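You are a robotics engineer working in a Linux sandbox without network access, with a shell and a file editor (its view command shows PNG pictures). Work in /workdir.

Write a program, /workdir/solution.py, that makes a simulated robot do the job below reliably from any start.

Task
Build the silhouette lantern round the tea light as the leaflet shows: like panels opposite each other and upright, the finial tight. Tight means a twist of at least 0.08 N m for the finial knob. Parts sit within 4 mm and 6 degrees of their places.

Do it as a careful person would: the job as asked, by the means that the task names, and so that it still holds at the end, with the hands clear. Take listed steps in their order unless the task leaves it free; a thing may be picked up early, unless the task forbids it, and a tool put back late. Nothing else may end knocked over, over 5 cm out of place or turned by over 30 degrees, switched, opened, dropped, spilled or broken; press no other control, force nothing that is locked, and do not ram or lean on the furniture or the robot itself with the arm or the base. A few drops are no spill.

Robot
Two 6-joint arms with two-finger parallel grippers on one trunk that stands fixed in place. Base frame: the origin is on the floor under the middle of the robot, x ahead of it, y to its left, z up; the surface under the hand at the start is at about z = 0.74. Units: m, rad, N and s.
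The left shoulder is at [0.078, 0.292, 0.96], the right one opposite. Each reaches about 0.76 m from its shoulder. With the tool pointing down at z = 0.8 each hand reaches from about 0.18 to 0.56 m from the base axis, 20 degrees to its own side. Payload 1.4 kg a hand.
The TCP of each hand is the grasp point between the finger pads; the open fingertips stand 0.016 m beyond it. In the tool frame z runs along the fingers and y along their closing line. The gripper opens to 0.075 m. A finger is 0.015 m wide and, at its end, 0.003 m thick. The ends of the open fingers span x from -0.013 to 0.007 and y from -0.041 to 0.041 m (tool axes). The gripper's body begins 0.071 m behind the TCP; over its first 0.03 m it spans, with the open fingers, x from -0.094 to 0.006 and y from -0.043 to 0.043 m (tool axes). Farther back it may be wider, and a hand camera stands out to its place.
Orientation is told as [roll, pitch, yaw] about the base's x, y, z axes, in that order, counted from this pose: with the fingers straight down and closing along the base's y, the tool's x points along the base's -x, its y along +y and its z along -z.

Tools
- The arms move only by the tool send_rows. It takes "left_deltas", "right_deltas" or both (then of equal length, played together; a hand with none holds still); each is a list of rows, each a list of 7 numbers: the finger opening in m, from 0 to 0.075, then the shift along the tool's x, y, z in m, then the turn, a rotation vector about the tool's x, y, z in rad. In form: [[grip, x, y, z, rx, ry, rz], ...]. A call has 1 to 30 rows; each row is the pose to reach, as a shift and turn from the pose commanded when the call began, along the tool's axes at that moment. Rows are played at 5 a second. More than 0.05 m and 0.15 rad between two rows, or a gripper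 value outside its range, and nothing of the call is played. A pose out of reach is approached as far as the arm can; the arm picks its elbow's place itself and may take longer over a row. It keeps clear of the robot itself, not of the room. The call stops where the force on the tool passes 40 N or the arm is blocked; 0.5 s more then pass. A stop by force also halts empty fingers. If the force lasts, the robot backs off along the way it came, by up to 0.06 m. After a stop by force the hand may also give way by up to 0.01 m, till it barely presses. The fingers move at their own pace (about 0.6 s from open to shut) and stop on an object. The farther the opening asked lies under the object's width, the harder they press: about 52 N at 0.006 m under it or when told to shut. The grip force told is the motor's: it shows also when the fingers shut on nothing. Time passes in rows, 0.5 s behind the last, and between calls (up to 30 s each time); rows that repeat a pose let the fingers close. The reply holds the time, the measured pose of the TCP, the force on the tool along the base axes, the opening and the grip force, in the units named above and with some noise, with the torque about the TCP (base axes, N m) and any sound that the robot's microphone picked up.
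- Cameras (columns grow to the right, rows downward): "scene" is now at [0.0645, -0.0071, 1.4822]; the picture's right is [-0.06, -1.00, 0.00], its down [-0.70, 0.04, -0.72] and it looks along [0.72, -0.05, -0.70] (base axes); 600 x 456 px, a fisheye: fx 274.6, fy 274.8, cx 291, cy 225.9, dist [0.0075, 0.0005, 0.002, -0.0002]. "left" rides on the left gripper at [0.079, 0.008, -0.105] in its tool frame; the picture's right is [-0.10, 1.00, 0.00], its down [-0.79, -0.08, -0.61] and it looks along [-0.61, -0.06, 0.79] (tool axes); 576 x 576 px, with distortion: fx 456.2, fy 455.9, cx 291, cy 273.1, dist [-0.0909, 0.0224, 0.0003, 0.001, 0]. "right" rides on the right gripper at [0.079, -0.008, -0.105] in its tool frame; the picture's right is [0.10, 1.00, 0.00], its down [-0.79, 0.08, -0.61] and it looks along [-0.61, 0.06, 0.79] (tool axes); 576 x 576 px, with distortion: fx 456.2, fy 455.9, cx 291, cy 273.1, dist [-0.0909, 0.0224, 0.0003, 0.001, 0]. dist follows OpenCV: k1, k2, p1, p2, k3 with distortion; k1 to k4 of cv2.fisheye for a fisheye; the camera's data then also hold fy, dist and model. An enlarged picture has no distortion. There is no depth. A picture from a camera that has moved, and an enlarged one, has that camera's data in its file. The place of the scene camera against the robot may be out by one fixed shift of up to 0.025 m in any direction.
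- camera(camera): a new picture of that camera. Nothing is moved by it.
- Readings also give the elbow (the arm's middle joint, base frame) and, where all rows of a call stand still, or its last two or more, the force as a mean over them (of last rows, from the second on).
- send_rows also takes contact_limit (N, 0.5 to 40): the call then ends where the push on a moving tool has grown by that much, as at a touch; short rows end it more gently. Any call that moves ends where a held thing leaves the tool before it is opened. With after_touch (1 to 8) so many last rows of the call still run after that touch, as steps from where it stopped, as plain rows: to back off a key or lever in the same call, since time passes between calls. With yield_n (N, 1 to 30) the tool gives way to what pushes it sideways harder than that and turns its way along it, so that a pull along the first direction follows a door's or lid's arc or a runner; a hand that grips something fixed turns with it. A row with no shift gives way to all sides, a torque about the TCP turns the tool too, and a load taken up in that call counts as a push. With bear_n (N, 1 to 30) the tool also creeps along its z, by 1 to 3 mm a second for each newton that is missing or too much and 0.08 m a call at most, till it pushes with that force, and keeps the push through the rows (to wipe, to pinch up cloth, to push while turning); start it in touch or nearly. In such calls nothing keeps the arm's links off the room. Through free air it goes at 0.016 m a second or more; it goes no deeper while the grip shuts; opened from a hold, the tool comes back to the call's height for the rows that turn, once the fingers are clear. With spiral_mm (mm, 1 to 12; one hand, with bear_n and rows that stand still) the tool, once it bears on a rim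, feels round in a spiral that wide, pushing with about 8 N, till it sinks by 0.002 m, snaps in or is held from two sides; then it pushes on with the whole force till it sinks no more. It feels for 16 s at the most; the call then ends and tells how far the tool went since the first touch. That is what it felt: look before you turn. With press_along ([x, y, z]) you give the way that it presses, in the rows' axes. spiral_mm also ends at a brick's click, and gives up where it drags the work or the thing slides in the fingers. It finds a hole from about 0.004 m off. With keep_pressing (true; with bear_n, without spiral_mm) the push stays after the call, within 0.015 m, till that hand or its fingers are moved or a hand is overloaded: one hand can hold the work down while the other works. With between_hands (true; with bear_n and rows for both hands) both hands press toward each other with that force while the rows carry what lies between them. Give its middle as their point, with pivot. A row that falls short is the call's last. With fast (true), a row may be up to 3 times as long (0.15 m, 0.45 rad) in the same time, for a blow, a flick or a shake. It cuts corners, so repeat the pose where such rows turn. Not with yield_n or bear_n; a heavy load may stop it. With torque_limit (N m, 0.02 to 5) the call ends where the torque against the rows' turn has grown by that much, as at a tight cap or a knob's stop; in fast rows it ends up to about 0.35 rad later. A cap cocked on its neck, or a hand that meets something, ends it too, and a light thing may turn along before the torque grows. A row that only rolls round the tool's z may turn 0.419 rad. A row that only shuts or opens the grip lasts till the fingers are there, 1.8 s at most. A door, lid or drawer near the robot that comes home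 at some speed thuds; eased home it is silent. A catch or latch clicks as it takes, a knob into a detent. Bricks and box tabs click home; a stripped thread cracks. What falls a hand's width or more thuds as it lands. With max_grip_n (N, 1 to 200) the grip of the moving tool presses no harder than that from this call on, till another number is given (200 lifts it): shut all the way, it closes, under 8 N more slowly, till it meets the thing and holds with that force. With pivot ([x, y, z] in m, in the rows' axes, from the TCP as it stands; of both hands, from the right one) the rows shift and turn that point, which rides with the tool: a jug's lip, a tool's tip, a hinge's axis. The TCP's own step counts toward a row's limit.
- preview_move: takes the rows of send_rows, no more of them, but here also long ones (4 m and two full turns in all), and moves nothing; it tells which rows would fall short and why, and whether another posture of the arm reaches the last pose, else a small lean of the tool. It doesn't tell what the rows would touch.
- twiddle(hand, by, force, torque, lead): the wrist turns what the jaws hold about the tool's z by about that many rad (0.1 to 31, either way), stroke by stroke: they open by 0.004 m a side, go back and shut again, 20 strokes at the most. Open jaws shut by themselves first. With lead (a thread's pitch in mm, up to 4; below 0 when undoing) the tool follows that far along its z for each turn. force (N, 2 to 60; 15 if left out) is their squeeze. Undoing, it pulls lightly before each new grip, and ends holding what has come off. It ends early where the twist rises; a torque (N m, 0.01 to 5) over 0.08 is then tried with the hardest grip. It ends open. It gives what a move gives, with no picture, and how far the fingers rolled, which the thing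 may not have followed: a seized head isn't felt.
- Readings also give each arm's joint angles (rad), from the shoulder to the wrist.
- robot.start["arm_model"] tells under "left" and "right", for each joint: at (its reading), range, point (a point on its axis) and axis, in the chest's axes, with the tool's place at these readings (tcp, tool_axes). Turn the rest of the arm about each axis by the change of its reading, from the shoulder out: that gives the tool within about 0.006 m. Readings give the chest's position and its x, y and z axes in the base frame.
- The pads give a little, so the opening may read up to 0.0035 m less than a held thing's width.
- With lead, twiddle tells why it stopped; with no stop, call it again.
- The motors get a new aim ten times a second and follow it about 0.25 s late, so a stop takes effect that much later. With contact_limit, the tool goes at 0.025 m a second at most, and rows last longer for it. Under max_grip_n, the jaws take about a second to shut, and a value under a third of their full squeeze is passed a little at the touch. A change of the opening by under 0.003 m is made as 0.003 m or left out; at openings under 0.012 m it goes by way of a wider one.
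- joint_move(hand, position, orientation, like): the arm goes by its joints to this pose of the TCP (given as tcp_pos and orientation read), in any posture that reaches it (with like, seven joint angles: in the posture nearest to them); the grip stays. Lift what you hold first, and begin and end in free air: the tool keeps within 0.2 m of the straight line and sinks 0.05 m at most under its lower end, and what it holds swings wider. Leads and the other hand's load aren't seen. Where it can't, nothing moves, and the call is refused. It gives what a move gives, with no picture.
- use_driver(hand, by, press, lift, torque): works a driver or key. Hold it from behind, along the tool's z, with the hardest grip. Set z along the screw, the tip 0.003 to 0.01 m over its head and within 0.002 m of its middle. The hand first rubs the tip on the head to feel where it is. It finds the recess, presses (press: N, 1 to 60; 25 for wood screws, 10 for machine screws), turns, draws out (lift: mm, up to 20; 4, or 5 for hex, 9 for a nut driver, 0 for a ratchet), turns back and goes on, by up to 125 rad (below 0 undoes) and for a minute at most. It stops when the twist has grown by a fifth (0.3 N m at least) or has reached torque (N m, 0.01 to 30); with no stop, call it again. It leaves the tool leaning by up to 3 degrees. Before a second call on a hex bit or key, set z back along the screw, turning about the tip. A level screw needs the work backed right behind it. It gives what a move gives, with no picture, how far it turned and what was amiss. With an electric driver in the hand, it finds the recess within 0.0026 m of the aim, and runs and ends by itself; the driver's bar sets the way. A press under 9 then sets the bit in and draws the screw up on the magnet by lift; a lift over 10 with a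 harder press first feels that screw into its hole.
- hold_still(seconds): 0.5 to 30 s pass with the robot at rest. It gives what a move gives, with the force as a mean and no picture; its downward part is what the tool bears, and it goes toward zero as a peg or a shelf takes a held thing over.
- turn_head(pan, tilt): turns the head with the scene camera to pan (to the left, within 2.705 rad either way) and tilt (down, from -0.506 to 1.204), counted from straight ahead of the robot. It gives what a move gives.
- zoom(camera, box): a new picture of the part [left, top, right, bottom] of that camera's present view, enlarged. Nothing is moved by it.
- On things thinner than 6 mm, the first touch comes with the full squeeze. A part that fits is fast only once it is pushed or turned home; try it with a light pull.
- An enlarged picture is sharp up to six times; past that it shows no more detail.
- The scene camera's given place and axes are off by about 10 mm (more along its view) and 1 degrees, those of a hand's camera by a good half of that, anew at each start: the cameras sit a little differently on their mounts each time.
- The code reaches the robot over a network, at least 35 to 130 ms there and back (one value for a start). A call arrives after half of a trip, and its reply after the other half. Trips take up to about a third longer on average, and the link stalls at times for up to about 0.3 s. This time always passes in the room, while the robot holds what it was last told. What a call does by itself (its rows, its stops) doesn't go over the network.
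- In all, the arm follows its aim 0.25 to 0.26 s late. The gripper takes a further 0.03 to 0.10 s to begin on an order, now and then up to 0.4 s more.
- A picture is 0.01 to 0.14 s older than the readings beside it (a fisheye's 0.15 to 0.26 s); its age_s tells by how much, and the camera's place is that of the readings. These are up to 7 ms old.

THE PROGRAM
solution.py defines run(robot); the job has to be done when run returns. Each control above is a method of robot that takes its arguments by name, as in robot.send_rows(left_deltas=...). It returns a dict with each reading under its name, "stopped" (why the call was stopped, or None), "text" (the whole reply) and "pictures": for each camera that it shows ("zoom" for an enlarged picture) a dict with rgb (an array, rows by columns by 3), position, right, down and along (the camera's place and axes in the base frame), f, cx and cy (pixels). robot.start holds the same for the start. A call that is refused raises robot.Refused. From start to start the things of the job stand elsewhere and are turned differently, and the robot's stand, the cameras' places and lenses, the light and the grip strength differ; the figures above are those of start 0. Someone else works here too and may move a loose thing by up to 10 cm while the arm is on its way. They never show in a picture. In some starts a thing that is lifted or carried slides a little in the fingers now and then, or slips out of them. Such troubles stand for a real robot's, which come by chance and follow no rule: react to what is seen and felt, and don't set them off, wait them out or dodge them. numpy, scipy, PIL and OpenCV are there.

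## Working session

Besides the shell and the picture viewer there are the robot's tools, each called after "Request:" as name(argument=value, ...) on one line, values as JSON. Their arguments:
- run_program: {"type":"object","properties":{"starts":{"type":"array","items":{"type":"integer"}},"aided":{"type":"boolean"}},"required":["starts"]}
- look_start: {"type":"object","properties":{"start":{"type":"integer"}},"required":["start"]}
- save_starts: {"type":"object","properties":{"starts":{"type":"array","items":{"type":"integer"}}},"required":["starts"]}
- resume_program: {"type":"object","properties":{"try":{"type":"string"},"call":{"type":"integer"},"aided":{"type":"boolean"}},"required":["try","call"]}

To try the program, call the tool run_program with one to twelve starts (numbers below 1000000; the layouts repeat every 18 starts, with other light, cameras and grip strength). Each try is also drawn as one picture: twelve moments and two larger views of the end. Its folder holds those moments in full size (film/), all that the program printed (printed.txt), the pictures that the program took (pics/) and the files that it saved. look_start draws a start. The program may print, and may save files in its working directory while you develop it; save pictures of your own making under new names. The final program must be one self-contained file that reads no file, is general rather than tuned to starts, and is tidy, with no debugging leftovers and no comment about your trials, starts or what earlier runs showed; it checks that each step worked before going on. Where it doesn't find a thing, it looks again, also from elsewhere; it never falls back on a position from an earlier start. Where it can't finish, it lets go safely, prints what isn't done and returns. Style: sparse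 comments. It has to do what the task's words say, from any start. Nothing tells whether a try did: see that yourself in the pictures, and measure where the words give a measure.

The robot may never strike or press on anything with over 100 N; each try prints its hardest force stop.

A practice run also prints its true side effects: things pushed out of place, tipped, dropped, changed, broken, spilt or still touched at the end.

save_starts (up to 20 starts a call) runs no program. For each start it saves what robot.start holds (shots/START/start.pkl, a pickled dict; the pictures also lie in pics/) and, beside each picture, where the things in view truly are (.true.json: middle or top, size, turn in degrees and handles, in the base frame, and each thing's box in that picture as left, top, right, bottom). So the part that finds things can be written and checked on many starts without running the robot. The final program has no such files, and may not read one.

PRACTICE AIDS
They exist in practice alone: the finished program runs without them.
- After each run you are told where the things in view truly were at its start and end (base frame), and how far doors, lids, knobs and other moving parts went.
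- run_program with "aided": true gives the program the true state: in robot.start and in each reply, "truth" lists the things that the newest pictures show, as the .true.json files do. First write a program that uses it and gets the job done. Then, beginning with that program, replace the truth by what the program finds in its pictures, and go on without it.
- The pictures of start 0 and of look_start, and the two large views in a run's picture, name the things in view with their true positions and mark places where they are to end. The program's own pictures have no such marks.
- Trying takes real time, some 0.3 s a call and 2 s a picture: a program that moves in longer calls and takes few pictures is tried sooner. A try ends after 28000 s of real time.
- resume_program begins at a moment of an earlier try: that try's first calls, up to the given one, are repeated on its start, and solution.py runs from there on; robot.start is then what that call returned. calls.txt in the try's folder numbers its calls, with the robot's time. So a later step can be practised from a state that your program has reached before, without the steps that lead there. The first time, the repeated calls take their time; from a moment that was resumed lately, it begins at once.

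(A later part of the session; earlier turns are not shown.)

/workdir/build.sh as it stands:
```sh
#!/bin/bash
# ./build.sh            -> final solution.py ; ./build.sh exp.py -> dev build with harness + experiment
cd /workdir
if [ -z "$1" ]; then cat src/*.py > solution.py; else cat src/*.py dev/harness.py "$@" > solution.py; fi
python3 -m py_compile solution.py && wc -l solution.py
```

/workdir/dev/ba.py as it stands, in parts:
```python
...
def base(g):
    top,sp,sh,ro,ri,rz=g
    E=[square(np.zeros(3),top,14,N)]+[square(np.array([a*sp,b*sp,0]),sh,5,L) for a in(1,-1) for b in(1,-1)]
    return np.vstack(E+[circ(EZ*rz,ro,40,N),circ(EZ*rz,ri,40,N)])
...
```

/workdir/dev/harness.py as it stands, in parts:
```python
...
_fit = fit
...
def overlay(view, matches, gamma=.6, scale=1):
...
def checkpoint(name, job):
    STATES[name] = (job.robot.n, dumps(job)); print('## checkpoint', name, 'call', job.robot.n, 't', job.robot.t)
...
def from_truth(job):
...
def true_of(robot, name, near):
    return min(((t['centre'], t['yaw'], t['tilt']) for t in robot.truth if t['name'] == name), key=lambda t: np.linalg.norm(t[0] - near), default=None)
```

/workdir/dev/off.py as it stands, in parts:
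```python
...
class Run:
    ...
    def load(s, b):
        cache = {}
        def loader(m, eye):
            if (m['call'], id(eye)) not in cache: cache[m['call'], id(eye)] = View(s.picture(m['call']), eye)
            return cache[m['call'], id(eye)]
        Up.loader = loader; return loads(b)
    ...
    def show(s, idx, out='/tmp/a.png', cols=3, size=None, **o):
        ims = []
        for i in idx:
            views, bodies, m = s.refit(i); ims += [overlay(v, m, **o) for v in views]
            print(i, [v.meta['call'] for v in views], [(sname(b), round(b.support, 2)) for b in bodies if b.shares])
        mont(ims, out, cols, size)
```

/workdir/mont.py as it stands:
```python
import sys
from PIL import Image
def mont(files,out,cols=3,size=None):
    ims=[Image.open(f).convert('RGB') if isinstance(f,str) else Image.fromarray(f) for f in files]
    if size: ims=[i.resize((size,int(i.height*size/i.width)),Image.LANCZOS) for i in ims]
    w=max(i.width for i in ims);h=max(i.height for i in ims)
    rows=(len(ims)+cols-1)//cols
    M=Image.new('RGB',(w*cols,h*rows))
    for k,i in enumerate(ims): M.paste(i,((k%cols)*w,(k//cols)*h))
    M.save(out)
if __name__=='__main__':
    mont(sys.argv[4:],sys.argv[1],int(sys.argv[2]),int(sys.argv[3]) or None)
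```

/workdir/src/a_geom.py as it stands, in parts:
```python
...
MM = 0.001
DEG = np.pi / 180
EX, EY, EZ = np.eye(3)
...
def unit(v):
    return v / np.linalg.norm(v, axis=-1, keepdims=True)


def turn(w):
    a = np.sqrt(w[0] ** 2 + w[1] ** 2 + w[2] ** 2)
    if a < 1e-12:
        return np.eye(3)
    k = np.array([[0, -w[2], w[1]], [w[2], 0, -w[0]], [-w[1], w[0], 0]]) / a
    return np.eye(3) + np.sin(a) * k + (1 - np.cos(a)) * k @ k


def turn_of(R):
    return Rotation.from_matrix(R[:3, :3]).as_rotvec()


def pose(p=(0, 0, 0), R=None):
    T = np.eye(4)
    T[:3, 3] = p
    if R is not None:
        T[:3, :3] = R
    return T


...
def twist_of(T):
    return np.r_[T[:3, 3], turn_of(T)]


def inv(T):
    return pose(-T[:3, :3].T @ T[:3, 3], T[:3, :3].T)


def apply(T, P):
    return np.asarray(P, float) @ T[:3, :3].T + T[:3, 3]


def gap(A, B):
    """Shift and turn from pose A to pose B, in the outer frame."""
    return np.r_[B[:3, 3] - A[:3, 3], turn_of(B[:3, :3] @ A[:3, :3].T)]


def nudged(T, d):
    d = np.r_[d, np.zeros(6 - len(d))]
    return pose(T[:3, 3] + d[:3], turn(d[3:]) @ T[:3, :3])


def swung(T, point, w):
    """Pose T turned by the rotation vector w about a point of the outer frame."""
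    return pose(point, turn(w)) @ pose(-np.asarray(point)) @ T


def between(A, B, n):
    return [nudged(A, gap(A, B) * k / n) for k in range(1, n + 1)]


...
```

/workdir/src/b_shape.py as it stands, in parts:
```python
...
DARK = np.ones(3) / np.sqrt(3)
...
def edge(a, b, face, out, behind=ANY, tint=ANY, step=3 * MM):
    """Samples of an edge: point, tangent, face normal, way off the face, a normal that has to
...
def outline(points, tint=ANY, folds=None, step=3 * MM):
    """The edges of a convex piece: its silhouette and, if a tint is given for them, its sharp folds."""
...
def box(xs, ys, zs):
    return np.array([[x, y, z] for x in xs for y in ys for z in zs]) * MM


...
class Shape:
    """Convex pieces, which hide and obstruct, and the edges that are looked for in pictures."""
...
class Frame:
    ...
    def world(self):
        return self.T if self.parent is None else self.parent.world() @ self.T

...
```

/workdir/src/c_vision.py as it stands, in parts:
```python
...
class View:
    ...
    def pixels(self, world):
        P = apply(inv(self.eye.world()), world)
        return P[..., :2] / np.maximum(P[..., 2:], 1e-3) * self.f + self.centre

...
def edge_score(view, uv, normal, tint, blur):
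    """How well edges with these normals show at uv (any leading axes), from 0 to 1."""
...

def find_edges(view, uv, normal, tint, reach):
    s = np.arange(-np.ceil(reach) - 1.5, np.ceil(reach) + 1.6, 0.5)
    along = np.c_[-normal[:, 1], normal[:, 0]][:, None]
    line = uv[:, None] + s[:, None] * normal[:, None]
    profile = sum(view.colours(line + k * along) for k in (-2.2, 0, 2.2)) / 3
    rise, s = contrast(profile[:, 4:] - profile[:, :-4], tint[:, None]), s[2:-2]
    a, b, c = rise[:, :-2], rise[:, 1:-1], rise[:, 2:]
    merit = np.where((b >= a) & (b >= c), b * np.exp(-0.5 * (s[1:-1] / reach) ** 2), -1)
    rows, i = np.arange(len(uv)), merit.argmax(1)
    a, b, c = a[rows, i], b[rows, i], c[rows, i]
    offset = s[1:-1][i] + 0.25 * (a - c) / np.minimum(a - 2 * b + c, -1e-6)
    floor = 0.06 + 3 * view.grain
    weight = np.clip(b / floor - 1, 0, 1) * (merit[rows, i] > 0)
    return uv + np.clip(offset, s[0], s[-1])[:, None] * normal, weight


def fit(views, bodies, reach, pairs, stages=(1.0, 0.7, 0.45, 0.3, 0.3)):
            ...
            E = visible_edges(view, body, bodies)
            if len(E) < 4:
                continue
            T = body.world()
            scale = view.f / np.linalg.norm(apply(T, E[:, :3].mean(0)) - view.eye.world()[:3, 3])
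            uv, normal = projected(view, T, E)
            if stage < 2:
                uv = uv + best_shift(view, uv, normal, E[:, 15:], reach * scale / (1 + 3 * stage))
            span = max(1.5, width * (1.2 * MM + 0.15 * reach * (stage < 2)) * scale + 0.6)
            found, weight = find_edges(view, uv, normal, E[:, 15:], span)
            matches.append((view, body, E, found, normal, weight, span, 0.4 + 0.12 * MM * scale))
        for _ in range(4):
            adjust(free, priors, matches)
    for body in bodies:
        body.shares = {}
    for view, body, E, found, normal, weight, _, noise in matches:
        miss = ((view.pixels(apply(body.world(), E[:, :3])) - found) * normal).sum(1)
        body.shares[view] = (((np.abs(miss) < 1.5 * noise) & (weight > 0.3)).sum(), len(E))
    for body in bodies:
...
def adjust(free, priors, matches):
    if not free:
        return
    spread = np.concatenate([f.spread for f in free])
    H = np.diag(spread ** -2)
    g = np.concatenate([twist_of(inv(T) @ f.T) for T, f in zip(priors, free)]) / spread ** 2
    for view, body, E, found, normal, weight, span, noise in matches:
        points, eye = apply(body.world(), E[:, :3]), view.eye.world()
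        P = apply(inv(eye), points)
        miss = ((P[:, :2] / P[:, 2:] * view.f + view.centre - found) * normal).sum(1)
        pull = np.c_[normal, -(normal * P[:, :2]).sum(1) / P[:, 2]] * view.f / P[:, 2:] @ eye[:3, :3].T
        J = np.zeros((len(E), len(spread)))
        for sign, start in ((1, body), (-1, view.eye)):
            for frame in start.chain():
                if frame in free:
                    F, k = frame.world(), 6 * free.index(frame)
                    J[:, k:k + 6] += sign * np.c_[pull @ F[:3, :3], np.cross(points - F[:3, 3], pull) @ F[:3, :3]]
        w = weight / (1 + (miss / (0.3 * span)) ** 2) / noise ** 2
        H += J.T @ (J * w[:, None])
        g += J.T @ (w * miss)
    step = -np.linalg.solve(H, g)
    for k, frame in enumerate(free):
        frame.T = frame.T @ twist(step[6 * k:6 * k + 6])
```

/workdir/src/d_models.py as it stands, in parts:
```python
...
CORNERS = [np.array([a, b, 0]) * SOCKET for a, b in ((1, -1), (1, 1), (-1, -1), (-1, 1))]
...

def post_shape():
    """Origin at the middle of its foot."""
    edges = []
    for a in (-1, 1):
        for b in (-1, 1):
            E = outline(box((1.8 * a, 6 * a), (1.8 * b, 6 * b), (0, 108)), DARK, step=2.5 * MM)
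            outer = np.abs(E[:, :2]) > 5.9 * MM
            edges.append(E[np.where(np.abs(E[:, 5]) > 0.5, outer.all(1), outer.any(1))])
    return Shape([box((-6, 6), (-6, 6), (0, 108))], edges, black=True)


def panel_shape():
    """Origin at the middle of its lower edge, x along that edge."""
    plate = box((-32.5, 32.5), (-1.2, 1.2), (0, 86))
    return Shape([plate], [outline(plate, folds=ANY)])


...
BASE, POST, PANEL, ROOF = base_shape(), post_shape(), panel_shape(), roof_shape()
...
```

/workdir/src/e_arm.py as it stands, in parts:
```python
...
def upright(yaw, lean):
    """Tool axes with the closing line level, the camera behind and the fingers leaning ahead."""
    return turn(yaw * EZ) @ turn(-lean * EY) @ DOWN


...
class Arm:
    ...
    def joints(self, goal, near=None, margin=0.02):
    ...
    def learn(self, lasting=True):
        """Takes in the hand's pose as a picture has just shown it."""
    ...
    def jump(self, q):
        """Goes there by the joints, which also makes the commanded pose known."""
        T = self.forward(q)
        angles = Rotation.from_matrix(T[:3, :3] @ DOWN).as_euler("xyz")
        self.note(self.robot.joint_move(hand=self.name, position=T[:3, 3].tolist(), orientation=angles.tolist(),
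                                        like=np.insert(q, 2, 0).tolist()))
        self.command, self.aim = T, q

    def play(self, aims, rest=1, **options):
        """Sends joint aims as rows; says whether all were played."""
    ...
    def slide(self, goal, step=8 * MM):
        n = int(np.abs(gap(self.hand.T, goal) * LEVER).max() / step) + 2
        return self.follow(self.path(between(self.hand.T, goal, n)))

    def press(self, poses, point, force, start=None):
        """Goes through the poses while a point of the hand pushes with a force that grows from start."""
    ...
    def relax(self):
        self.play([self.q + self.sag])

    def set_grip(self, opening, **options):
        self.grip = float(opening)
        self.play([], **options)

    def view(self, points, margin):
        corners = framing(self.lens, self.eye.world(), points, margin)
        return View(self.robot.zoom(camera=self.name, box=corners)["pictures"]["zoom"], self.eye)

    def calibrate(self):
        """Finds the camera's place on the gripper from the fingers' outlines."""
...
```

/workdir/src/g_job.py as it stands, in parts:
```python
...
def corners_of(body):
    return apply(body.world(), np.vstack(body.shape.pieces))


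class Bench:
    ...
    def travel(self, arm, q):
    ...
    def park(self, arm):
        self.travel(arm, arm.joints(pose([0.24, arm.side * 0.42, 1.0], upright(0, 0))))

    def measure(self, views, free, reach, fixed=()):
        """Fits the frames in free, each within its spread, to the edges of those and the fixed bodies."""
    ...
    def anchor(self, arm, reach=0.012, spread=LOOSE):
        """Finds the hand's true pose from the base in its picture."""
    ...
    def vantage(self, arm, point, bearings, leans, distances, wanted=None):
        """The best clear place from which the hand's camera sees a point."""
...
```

View /tmp/b.png

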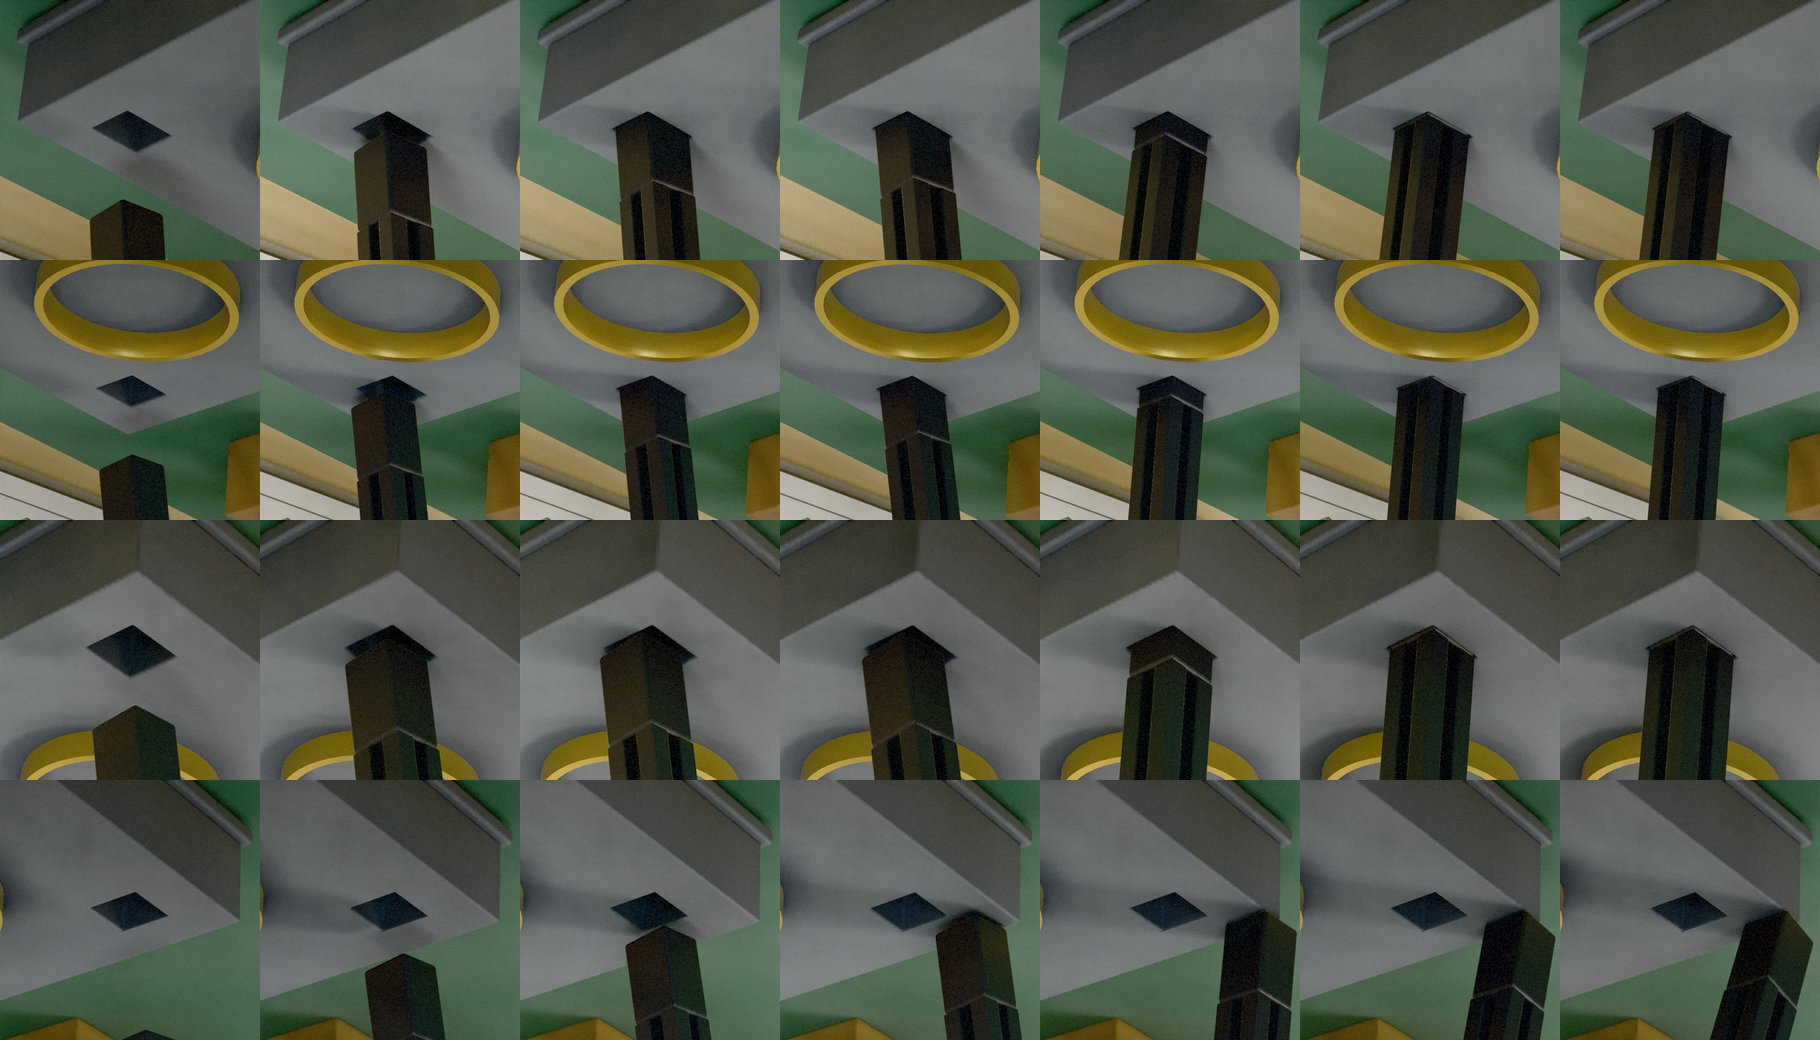

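```bash
cd /workdir && cat > /tmp/k.py <<'EOF'
exec(open('/workdir/dev/off.py').read())
R=Run('007_start0')
R.show([14,15,16,17,47,48,49,50],cols=4,size=500)
EOF
python3 /tmp/k.py
```

```text
14 [35] [('POST', np.float64(0.87))]
15 [37] [('POST', np.float64(0.9))]
16 [42] [('POST', np.float64(0.9))]
17 [45] [('BASE', np.float64(0.98))]
47 [171] [('BASE', np.float64(0.9)), ('POST', np.float64(0.95))]
48 [174] [('POST', np.float64(0.92))]
49 [176] [('POST', np.float64(0.93))]
50 [182] [('POST', np.float64(0.93))]
```

View /tmp/a.png

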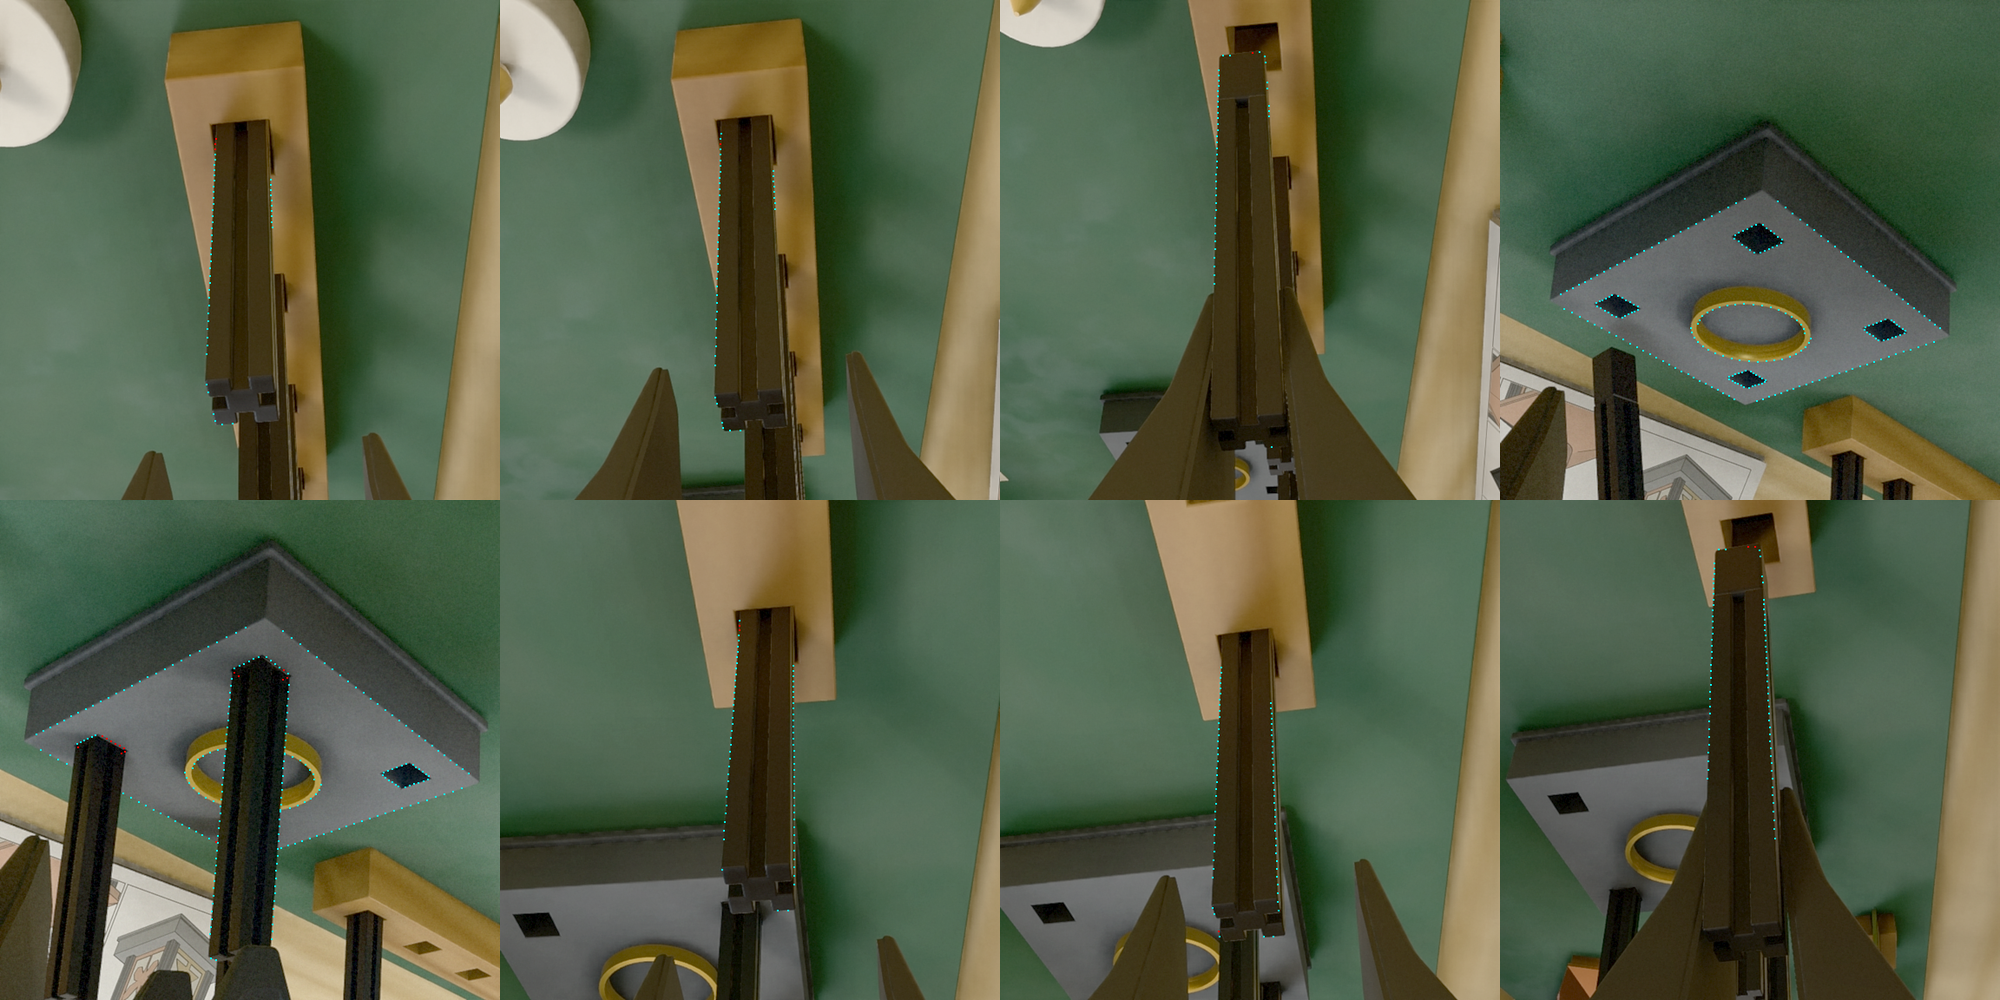

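```bash
cd /workdir
python3 - <<'EOF'
p='/workdir/src/d_models.py'; s=open(p).read()
a=s.index('def post_shape'); b=s.index('def panel_shape')
s=s[:a]+'''def post_shape():
    """Origin at the middle of its foot."""
    tenon, shaft = box((-5.6, 5.6), (-5.6, 5.6), (0, 20)), box((-5.9, 5.9), (-5.9, 5.9), (20, 108))
    E, F = outline(tenon, DARK, step=0.8 * MM), outline(shaft, DARK, step=2.5 * MM)
    edges = [E[E[:, 2] < 0.1 * MM], E[np.abs(E[:, 5]) > 0.5][::3], F[np.abs(F[:, 5]) > 0.5]]
    crown = np.array([[5.9, -5.9], [5.9, -1.7], [3.2, -1.7], [3.2, 1.7], [5.9, 1.7], [5.9, 5.9]])
    for k in range(4):
        line = np.c_[crown, np.full(6, 108)] * MM @ turn(k * 90 * DEG * EZ)
        edges += [edge(a, b, EZ, unit(np.cross(b - a, EZ)), step=1.4 * MM) for a, b in zip(line, line[1:])]
    return Shape([tenon, shaft], edges, black=True)


'''+s[b:]
open(p,'w').write(s)
EOF
cat > /tmp/k.py <<'EOF'
exec(open('/workdir/dev/off.py').read())
R=Run('007_start0')
ims=[]
for i in range(14,59):
    views,bodies,reach,k=R.load(R.fits[i])
    post=[b for v,b in k['pairs'] if b.shape is POST]
    if not post: continue
    post=post[0]; base=[b for b in bodies if b.shape is BASE][0]
    if len(views)==2:
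        sp=post.spread; post.spread=None
        _fit(views,bodies,.006,[(v,base) for v in views])
        post.spread=np.array([4,1,4,15,40,15])*MM; reach=.008
    elif post.parent is None and len(k['pairs'])==1:
        post.spread=np.array([10,10,.7,5,5,10])*MM; post.T=pose(np.r_[post.T[:2,3],.749])
    m=_fit(views,bodies,reach,**k)
    res={}
    for v,b,E,found,normal,w,span,noise in m:
        if b is post:
            sc=v.f/np.linalg.norm(post.world()[:3,3]-v.eye.world()[:3,3])*MM
            miss=((found-v.pixels(apply(b.world(),E[:,:3])))*normal).sum(1)/sc
            for nm,sel in (('foot',E[:,2]<1e-4),('tenon',(E[:,2]>1e-4)&(E[:,2]<.02)),('shaft',(E[:,2]>.02)&(E[:,2]<.1079)),('top',E[:,2]>.1079)):
                sel=sel&(w>.3)
                if sel.sum()>3: res.setdefault(nm,[]).append(round(float(np.median(miss[sel])),2))
    W=post.world(); d=W[:3,3]-base.T[:3,3]
    print(i,len(views),'held' if post.parent else 'free',d*1000,turn_of(W)*1000,[round(float(h/n),2) for h,n in post.shares.values()],res)
    if i in (14,18,21,48,51,52): ims+=[overlay(v,m) for v in views]
mont(ims,'/tmp/a.png',5,400)
EOF
python3 /tmp/k.py
```

```text
14 1 free [ 53.44 267.51 -26.64] [-1.53 -1.3  -3.75] [0.9] {'shaft': [-0.02], 'top': [-0.03]}
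15 1 free [ 53.16 268.68 -26.95] [-0.15 -0.64 -7.46] [0.88] {'shaft': [-0.02], 'top': [-0.06]}
16 1 held [ 48.9  267.69   7.41] [ 9.64 16.33  5.6 ] [0.88] {'foot': [0.07], 'tenon': [0.26], 'shaft': [0.02], 'top': [-0.06]}
18 2 held [ 37.82 -33.49  19.42] [-104.78 -116.53  -33.08] [0.95, 0.95] {'foot': [0.15, -0.01], 'tenon': [0.34, 0.01], 'shaft': [-0.13, -0.22], 'top': [-0.03]}
19 2 held [ 36.24 -37.99   0.37] [ -99.07 -121.18  -21.55] [0.73, 0.67] {'foot': [0.13, 0.08], 'tenon': [0.06, -0.01], 'shaft': [-0.02, -0.27], 'top': [-0.0]}
20 2 held [ 36.24 -36.56  -3.96] [-114.21 -124.36  -27.2 ] [0.91, 0.95] {'tenon': [0.17, 0.04], 'shaft': [-0.06, -0.14], 'top': [-0.02]}
21 2 held [ 36.27 -36.68  -4.59] [-122.46 -131.05  -29.07] [0.89, 0.92] {'tenon': [0.2, 0.05], 'shaft': [-0.05, -0.14], 'top': [-0.01]}
22 2 held [ 35.7  -36.08 -15.17] [ -0.8    5.81 -19.96] [0.91, 0.82] {'shaft': [-0.07, -0.13], 'top': [0.1], 'tenon': [0.05]}
23 2 held [ 35.74 -36.17 -20.01] [ -1.86   1.24 -17.38] [0.94, 0.85] {'shaft': [-0.05, -0.17], 'top': [0.05]}
24 2 held [ 35.81 -36.13 -20.04] [  0.78  -4.79 -19.1 ] [0.94, 0.83] {'shaft': [-0.04, -0.2], 'top': [0.06]}
25 1 free [ 37.19 -35.21 -21.21] [-16.6   23.41  27.19] [0.89] {'shaft': [-0.04], 'top': [-0.15]}
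26 1 free [ 56.59 226.22 -26.7 ] [-1.15 -1.   -5.09] [0.77] {'shaft': [-0.02], 'top': [-0.02]}
27 1 free [ 56.52 226.56 -26.41] [-0.04 -1.31  0.16] [0.93] {'shaft': [-0.01], 'top': [-0.03]}
28 1 held [ 54.95 224.93  11.3 ] [ 8.65 -0.68 14.9 ] [0.8] {'foot': [0.06], 'tenon': [0.37], 'shaft': [0.03], 'top': [0.01]}
29 2 held [34.06 38.61 19.95] [ -85.81 -113.67   -1.75] [0.87, 0.6] {'foot': [0.07, -0.19], 'tenon': [0.36, 0.45], 'shaft': [0.03, -0.21]}
30 2 held [38.23 34.96 -0.33] [-109.85 -121.07  -23.12] [0.87, 0.93] {'foot': [0.04, 0.01], 'tenon': [-0.02, 0.06], 'shaft': [-0.01, -0.18]}
31 2 held [36.04 35.65 -2.72] [-118.92 -112.76   -8.19] [0.81, 1.0] {'tenon': [0.1, 0.06], 'shaft': [-0.07, -0.18]}
32 2 held [36.08 35.38 -3.8 ] [-123.78 -123.11  -26.13] [0.95, 1.0] {'tenon': [0.17, 0.04], 'shaft': [-0.09, -0.17]}
33 2 held [ 35.91  36.29 -14.36] [-4.59  5.09  4.22] [0.87, 1.0] {'tenon': [0.48, 0.05], 'shaft': [0.01, -0.16], 'top': [0.03]}
34 2 held [ 36.06  36.32 -19.65] [ 2.53  2.6  17.34] [0.94, 1.0] {'shaft': [0.01, -0.15], 'top': [0.07]}
35 2 held [ 36.22  36.39 -19.59] [ 2.18 -3.71 14.82] [0.92, 1.0] {'shaft': [0.01, -0.16], 'top': [0.12]}
36 1 free [ 37.36  37.51 -18.79] [-20.42  21.27  13.15] [0.78] {'shaft': [-0.09], 'top': [0.06]}
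37 1 free [ 56.76 177.39 -26.86] [ -3.92  -2.71 -16.85] [0.92] {'shaft': [-0.04], 'top': [0.06]}
38 1 free [ 56.53 177.44 -25.63] [-0.41 -5.02  1.75] [0.95] {'shaft': [0.01], 'top': [0.02]}
39 1 held [ 54.63 178.58  13.47] [7.79 0.04 4.22] [0.86] {'foot': [0.05], 'tenon': [0.3], 'shaft': [0.01]}
40 2 held [-37.59 -34.77  16.68] [-110.32 -107.21  -19.62] [0.7, 1.0] {'foot': [0.1, -0.01], 'tenon': [0.43, 0.04], 'shaft': [-0.13, -0.01], 'top': [-0.22]}
41 2 held [-36.23 -37.69   0.12] [-106.04 -123.93    2.54] [0.86, 0.91] {'foot': [0.05, 0.04], 'tenon': [0.15, 0.03], 'shaft': [-0.02, -0.05], 'top': [0.06]}
42 2 held [-33.9  -36.91  -0.66] [-108.85 -122.62   -7.32] [0.83, 0.95] {'foot': [-0.02, -0.01], 'tenon': [0.19, 0.07], 'shaft': [-0.02, -0.05], 'top': [-0.09]}
43 2 held [-34.15 -36.79  -0.73] [-119.05 -129.08    2.17] [0.83, 0.95] {'foot': [-0.02, 0.03], 'tenon': [0.1, 0.07], 'shaft': [-0.02, -0.05], 'top': [0.08]}
44 2 held [-36.45 -36.09 -13.71] [ -3.49   0.36 -15.19] [0.92, 0.98] {'shaft': [-0.05, -0.14], 'top': [-0.04], 'tenon': [0.07]}
45 2 held [-36.43 -36.14 -20.01] [ -5.1    1.62 -11.69] [0.93, 1.0] {'shaft': [-0.05, -0.13], 'top': [-0.02]}
46 2 held [-36.49 -36.39 -20.12] [ -0.97   1.01 -12.92] [0.93, 1.0] {'shaft': [-0.07, -0.15], 'top': [-0.04]}
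47 1 free [-34.42 -34.48 -20.88] [-6.68  6.05 -8.03] [1.0] {'shaft': [-0.04], 'top': [-0.15]}
48 1 free [ 59.03 132.83 -27.58] [ -5.88 -25.35 -21.7 ] [0.7] {'shaft': [-0.25], 'top': [0.03]}
49 1 free [ 58.21 133.   -26.09] [ -1.17 -10.64  -2.14] [0.37] {'shaft': [0.01], 'top': [-0.01]}
50 1 held [ 54.89 127.59   2.51] [  9.27 -35.38 -69.44] [0.8] {'foot': [0.46], 'tenon': [0.27], 'shaft': [-0.02]}
51 2 held [-38.49  38.3   26.48] [-127.52  -75.32    6.2 ] [0.88, 0.63] {'foot': [0.15], 'tenon': [0.16, 0.08], 'shaft': [-0.0, -0.12]}
52 2 held [-35.81  39.36   4.37] [-116.56 -101.54  -11.02] [0.86, 0.63] {'foot': [0.15], 'tenon': [0.26, 0.1], 'shaft': [-0.02, -0.07]}
53 2 held [-36.82  37.79   1.19] [-115.67 -111.55  -20.67] [0.69, 0.8] {'foot': [0.33, 0.03], 'tenon': [0.1, 0.09], 'shaft': [-0.04, -0.06]}
54 2 held [-44.43  44.91  -8.08] [-100.76  -98.36  -15.08] [0.98, 0.97] {'tenon': [0.08, 0.1], 'shaft': [-0.02, -0.01]}
55 2 held [-50.75  51.27  -2.1 ] [36.04 50.05 -4.23] [0.87, 0.8] {'foot': [0.06], 'tenon': [0.01, 0.07], 'shaft': [-0.02, -0.07]}
56 2 held [-52.15  42.79 -16.9 ] [-2.04 65.82 21.96] [0.72, 0.36] {'tenon': [0.26, 0.02], 'shaft': [0.03, -0.14], 'top': [0.21], 'foot': [0.05]}
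57 2 held [-49.69  27.47 -19.46] [-70.64  25.43 -39.97] [0.38, 0.26] {'shaft': [0.04, -0.06], 'top': [0.05], 'foot': [0.0]}
58 1 free [-52.34  21.79 -16.66] [-41.12  36.24 -39.82] [0.18] {'foot': [0.03], 'shaft': [-0.01], 'top': [-0.22]}
```

View /tmp/a.png

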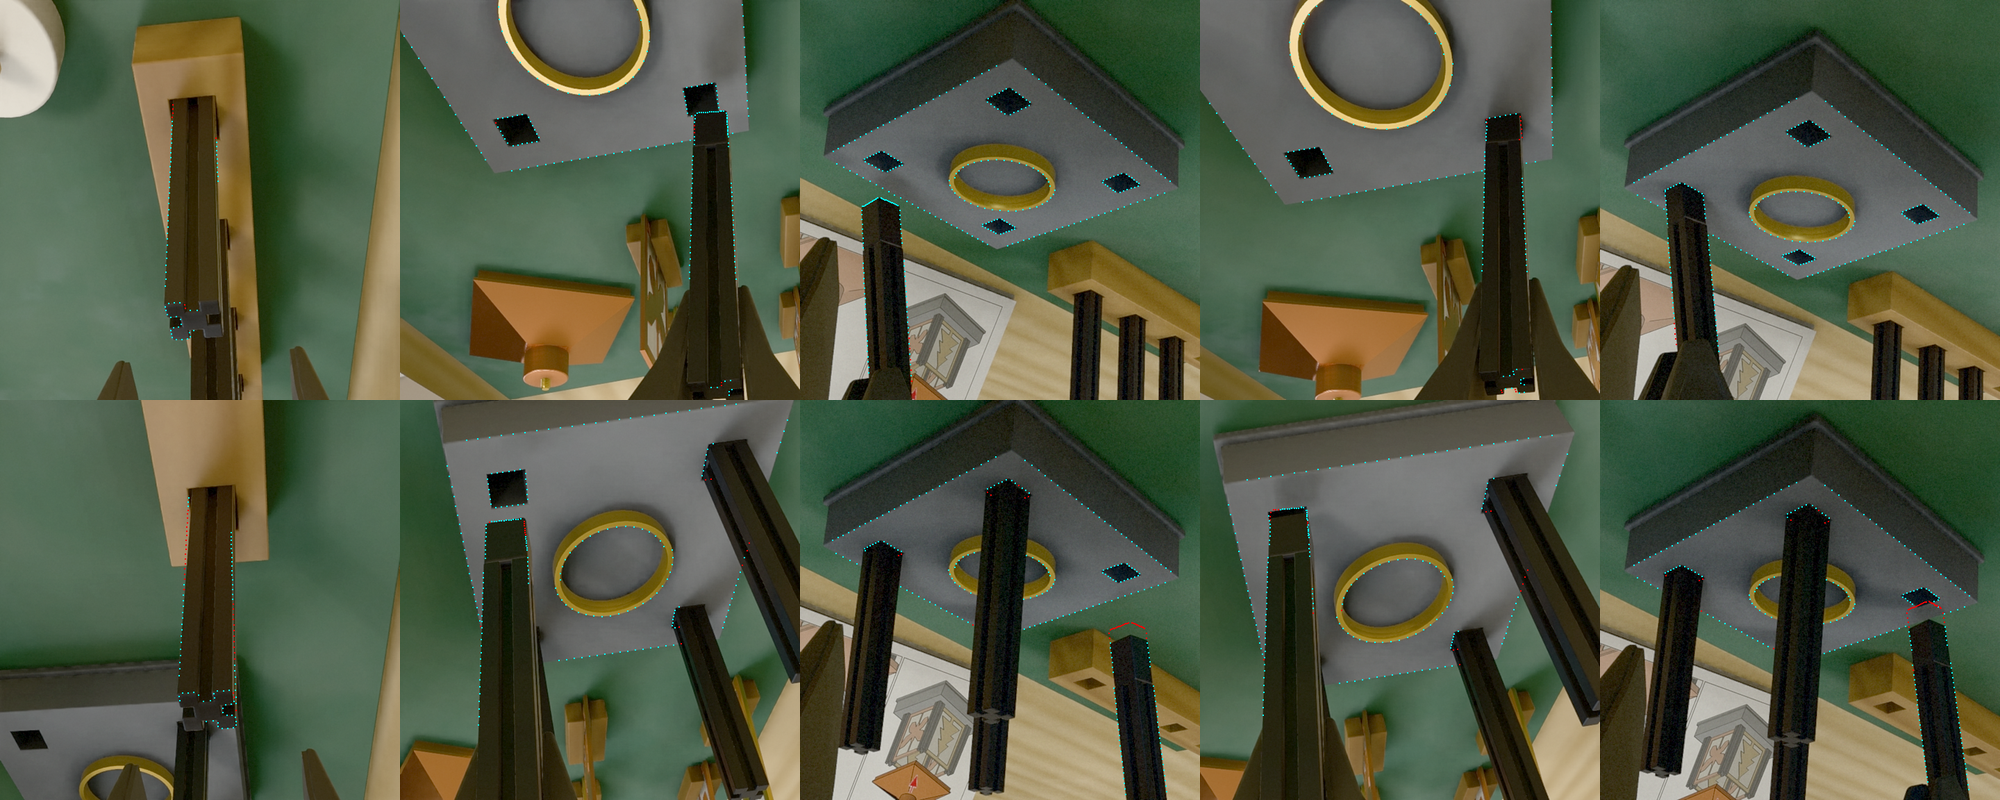

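```bash
cd /workdir && python3 - <<'EOF'
p='/workdir/src/c_vision.py'; s=open(p).read()
s=s.replace('''def find_edges(''','''def pose_scores(view, E, poses, blur):
    """The edge score of a body at each of many poses."""
    E, scores = E[::1 + len(E) // 150], []
    for T in np.array_split(inv(view.eye.world()) @ poses, 1 + len(poses) // 1500):
        P, along, out = (E[:, k:k + 3] @ T[:, :3, :3].transpose(0, 2, 1) for k in (0, 3, 9))
        P = P + T[:, None, :3, 3]
        xy = P[..., :2] / np.maximum(P[..., 2:], 1e-3)
        normal = unit(along[..., :2] - xy * along[..., 2:])[..., ::-1] * [-1, 1]
        normal *= np.sign((normal * (out[..., :2] - xy * out[..., 2:])).sum(-1, keepdims=True))
        scores.append(edge_score(view, xy * view.f + view.centre, normal, E[:, 15:], blur).mean(1))
    return np.concatenate(scores)


def grid(*lines):
    """Poses for all combinations of shifts along x, y, z and turns about them."""
    x = np.stack(np.meshgrid(*lines, indexing="ij"), -1).reshape(-1, 6)
    poses = np.tile(np.eye(4), (len(x), 1, 1))
    poses[:, :3, 3], poses[:, :3, :3] = x[:, :3], Rotation.from_rotvec(x[:, 3:]).as_matrix()
    return poses


def span(reach, step):
    return np.arange(-round(reach / step), round(reach / step) + 1) * step


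def find_edges(''')
s=s.replace("            span = max(1.5,","            leash = max(1.5,").replace("E[:, 15:], span)","E[:, 15:], leash)").replace("weight, span, 0.4","weight, leash, 0.4").replace("weight, span, noise in","weight, leash, noise in").replace("(0.3 * span)","(0.3 * leash)")
open(p,'w').write(s)
p='/workdir/src/d_models.py'; s=open(p).read()
s=s.replace("box((-5.6, 5.6), (-5.6, 5.6), (0, 20)), box((-5.9, 5.9), (-5.9, 5.9), (20, 108))","box((-5.7, 5.7), (-5.7, 5.7), (0, 20)), box((-5.85, 5.85), (-5.85, 5.85), (20, 108))")
open(p,'w').write(s)
EOF
cat > dev/common.py <<'EOF'
HELD = [4, 1, 4, 15, 40, 15]
SHOTS = []
def setup(robot):
    job = Bench(robot); from_truth(job); B = job.base.T
    for a in job.arms:
        a.jump(a.joints(pose([.24, a.side * .42, 1.0], upright(0, 0)))); a.calibrate()
    for a in job.arms:
        for k, (yaw, lean, d) in enumerate([(-30, 10, .27), (-80, 25, .27), (0, 30, .25), (-45, 15, .22), (-85, 40, .38)]):
            q = job.vantage(a, B[:3, 3], [a.side * yaw], [lean], [d])
            if q is None: continue
            job.travel(a, q)
            if not job.anchor(a, *((.04, [20, 20, 20, 80, 80, 80]) if k == 0 else ())): print('anchor failed')
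        job.park(a)
    return job
def pick(job, a, part, G, opening, rise, lift, spread):
    a.set_grip(opening)
    job.travel(a, a.joints(nudged(part.T @ G, rise * EZ)))
    T0 = part.T; s = job.measure([a.view(corners_of(part), .015)], {part: spread}, .008); print('  seen %.2f' % s, gap(T0, part.T) * 1000)
    for k in range(3):
        a.slide(part.T @ G); miss = gap(a.hand.T, part.T @ G)
        if np.abs(miss[:3]).max() < 1.5 * MM: break
    a.set_grip(0); a.play([], rest=2); print('  miss', miss * 1000, 'width', a.width, a.reply[a.name + '_grasp_force'])
    part.T, part.parent, a.load = inv(a.hand.T) @ part.T, a.hand, part
    a.slide(nudged(a.hand.T, lift * EZ))
def drop(job, a, opening, rise):
    part = a.load; a.relax(); a.set_grip(opening); part.T, part.parent, a.load = part.world(), None, None
    a.slide(nudged(a.hand.T, rise * EZ))
def peek(o, p, h=.03):
    SHOTS.append(o.view(np.array([p]), h).meta['call'])
def both(job, a, o, pts, free, reach=.006):
    vs = [x.view(np.r_[corners_of(job.base)[1::2], pts], .008) for x in (a, o)]
    job.measure(vs, {a.hand: [4, 4, 4, 15, 15, 15], o.hand: [2, 2, 2, 5, 5, 5]}, .006, [job.base])
    job.measure(vs, {a.hand: [1, 1, 1, 3, 3, 3], o.hand: [1, 1, 1, 3, 3, 3], **free}, reach, [job.base]); a.learn(False); o.learn(False)
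def observer(job, o, p, wanted=None):
    job.travel(o, job.vantage(o, p, [-o.side * y for y in (45, 30, 60, 75, 15, 90)], [35, 25, 45], [.33, .38], wanted)); job.anchor(o)
EOF
cat > dev/exp4.py <<'EOF'
def dev_main(robot):
    job = setup(robot); L, R = job.arms; B = job.base.T
    light = job.light; light.T = pose(light.T[:3, 3])
    G = pose([0, 0, .0225], upright(-45 * DEG, 0)); pick(job, L, light, G, .06, .045, .06, [10, 10, 1, 5, 5, .1])
    job.travel(L, L.joints(nudged(B, .03 * EZ) @ inv(light.T)))
    job.travel(R, job.vantage(R, B[:3, 3] + [0, 0, .04], [45, 60, 30, 75], [62, 55, 45], [.25, .3])); peek(R, apply(light.world(), [0, 0, .017]), .03)
    observer(job, R, B[:3, 3])
    both(job, L, R, corners_of(light), {light: [3, 3, 3, 30, 30, .1]}); print('light', light.support, twist_of(G @ light.T) * 1000)
    L.slide(nudged(B, .009 * EZ) @ inv(light.T)); both(job, L, R, corners_of(light), {light: [1, 1, 1, 10, 10, .1]}); print('light', gap(B, light.world()) * 1000)
    L.slide(nudged(B, .0 * EZ) @ inv(light.T)); both(job, L, R, corners_of(light), {light: [1, 1, 1, 10, 10, .1]}); print('light', gap(B, light.world()) * 1000)
    peek(R, B[:3, 3], .035); drop(job, L, .055, .05); peek(R, B[:3, 3], .035); print(true_of(robot, 'battery tea light', B[:3, 3]))
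    for n, (post, c) in enumerate(zip(job.posts[::-1], CORNERS)):
        G = pose([0, 0, .092], upright(-90 * DEG, 15 * DEG))
        pick(job, L, post, G, .035, .03, .04, [10, 10, .7, 5, 5, 10])
        S = pose(B[:3, 3] + c); d = unit(np.array([-1., 1, 0])); low = d * 5.7 * MM * 2 ** .5
        tilt = np.cross(EZ, d) * 10 * DEG
        def at(slack, z, f=1): return swung(nudged(S, -d * slack * 2 ** .5 + z * EZ), S[:3, 3] + low - d * slack * 2 ** .5 + z * EZ, tilt * f) @ inv(post.T)
        job.travel(L, L.joints(at(2.5 * MM, .018)))
        def state(tag, look=True):
            if look: both(job, L, R, corners_of(post), {post: HELD})
            print('  %-8s low' % tag, (apply(post.world(), low) - S[:3, 3] - low) * 1000, 'rot', turn_of(post.world()) * 1000, 'sup %.2f' % post.support, 'F', L.reply['left_wrist_force'], 'grip', twist_of(G @ post.T) * 1000)
        state('far'); L.slide(at(2.5 * MM, .004)); state('near', False)
        pt = post.T[:3, 3]
        L.press(between(L.hand.T, at(2.5 * MM, -.0025), 4), pt, -EZ * .5, EZ * 0); state('touch')
        L.press(between(L.hand.T, at(0, -.004), 5), pt, -EZ * 1.5 + d * 1.0, -EZ * .5)
        L.press(between(L.hand.T, at(0, -.007, 0), 8), pt, -EZ * 2.5 + d * .4, -EZ * 1.5 + d * 1.0); state('upright', False)
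        L.press(between(L.hand.T, at(0, -.021, 0), 6), pt, -EZ * 3, -EZ * 2.5); state('down')
        drop(job, L, .03, .035); post.T = nudged(S, -.02 * EZ)
    job.park(L); job.park(R); checkpoint('posts', job)
    for n, (panel, x) in enumerate(zip(job.panels[1::-1], (.036, -.036))):
        G = pose([-.010, 0, .078], upright(0, 12 * DEG))
        pick(job, R, panel, G, .03, .03, .04, [5, 5, .7, 60, 3, 20])
        S = pose(B[:3, 3] + [x, 0, 0], turn(90 * DEG * EZ)); A, Bp = [min(job.posts, key=lambda p: np.linalg.norm(p.T[:3, 3] - apply(S, [s * .036, 0, 0]))) for s in (-1, 1)]
        ca, cb = np.array([-.0325, 0, 0]), np.array([.0325, 0, 0])
        def at(x, y, z, roll): return S @ pose(np.array([x, y, z]) * MM, turn(-roll * DEG * EY)) @ pose(-ca) @ inv(panel.T)
        job.travel(R, R.joints(at(-26.5, 2.8, 103, 12)))
        observer(job, L, apply(S, [0, 0, .06]))
        def state(tag):
            both(job, R, L, corners_of(panel), {panel: HELD if tag == 'far' else [.5, .3, .5, 3, 5, 3], A: [.5, .5, .1, 40, 40, 20], Bp: [.5, .5, .1, 40, 40, 20]})
            P = inv(S) @ panel.world(); peek(L, apply(S, [0, 0, .085]), .048); peek(R, apply(S, [-.036, 0, .088]), .018)
            print('  %-7s a' % tag, apply(P, ca) * 1000, 'b', apply(P, cb) * 1000, 'tops', *[apply(inv(S) @ p.T, [0, 0, .108])[:2] * 1000 for p in (A, Bp)], 'sup', np.array([b.support for b in (panel, A, Bp)]), 'F', R.reply['right_wrist_force'])
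        state('far'); print(twist_of(G @ panel.T) * 1000); pt = apply(panel.T, ca); X = S[:3, 0]
        R.slide(at(-26.5, 2.8, 82, 12)); state('beside')
        R.press(between(R.hand.T, at(-32, 2.8, 82, 12), 5), pt, -X * .8, X * 0); state('pushed')
        R.press(between(at(-32, 2.8, 82, 12), at(-33, -7, 82, 12), 10), pt, -X * .8); state('swept')
        R.press(between(R.hand.T, at(-34, 0, 82, 12), 5), pt, -X * .8); state('back')
        R.press(between(R.hand.T, at(-35, 0, 78, 0), 10), pt, -X * .8); state('level')
        R.slide(at(-32.5, 0, 76, 0)); state('centre')
        for y in (3, -3, 0): R.slide(at(-32.5, y, 74, 0))
        state('wiggle')
        R.slide(at(-32.5, 0, 40, 0)); state('half')
        R.slide(at(-32.5, 0, -1, 0)); state('down')
        drop(job, R, .016, .04); peek(L, apply(S, [0, 0, .045]), .07); print(true_of(robot, 'fir tree panel', S[:3, 3]))
        checkpoint('panel%d' % n, job)
    print(SHOTS)
EOF
./build.sh dev/common.py dev/exp4.py
```

```text
1032 solution.py
```

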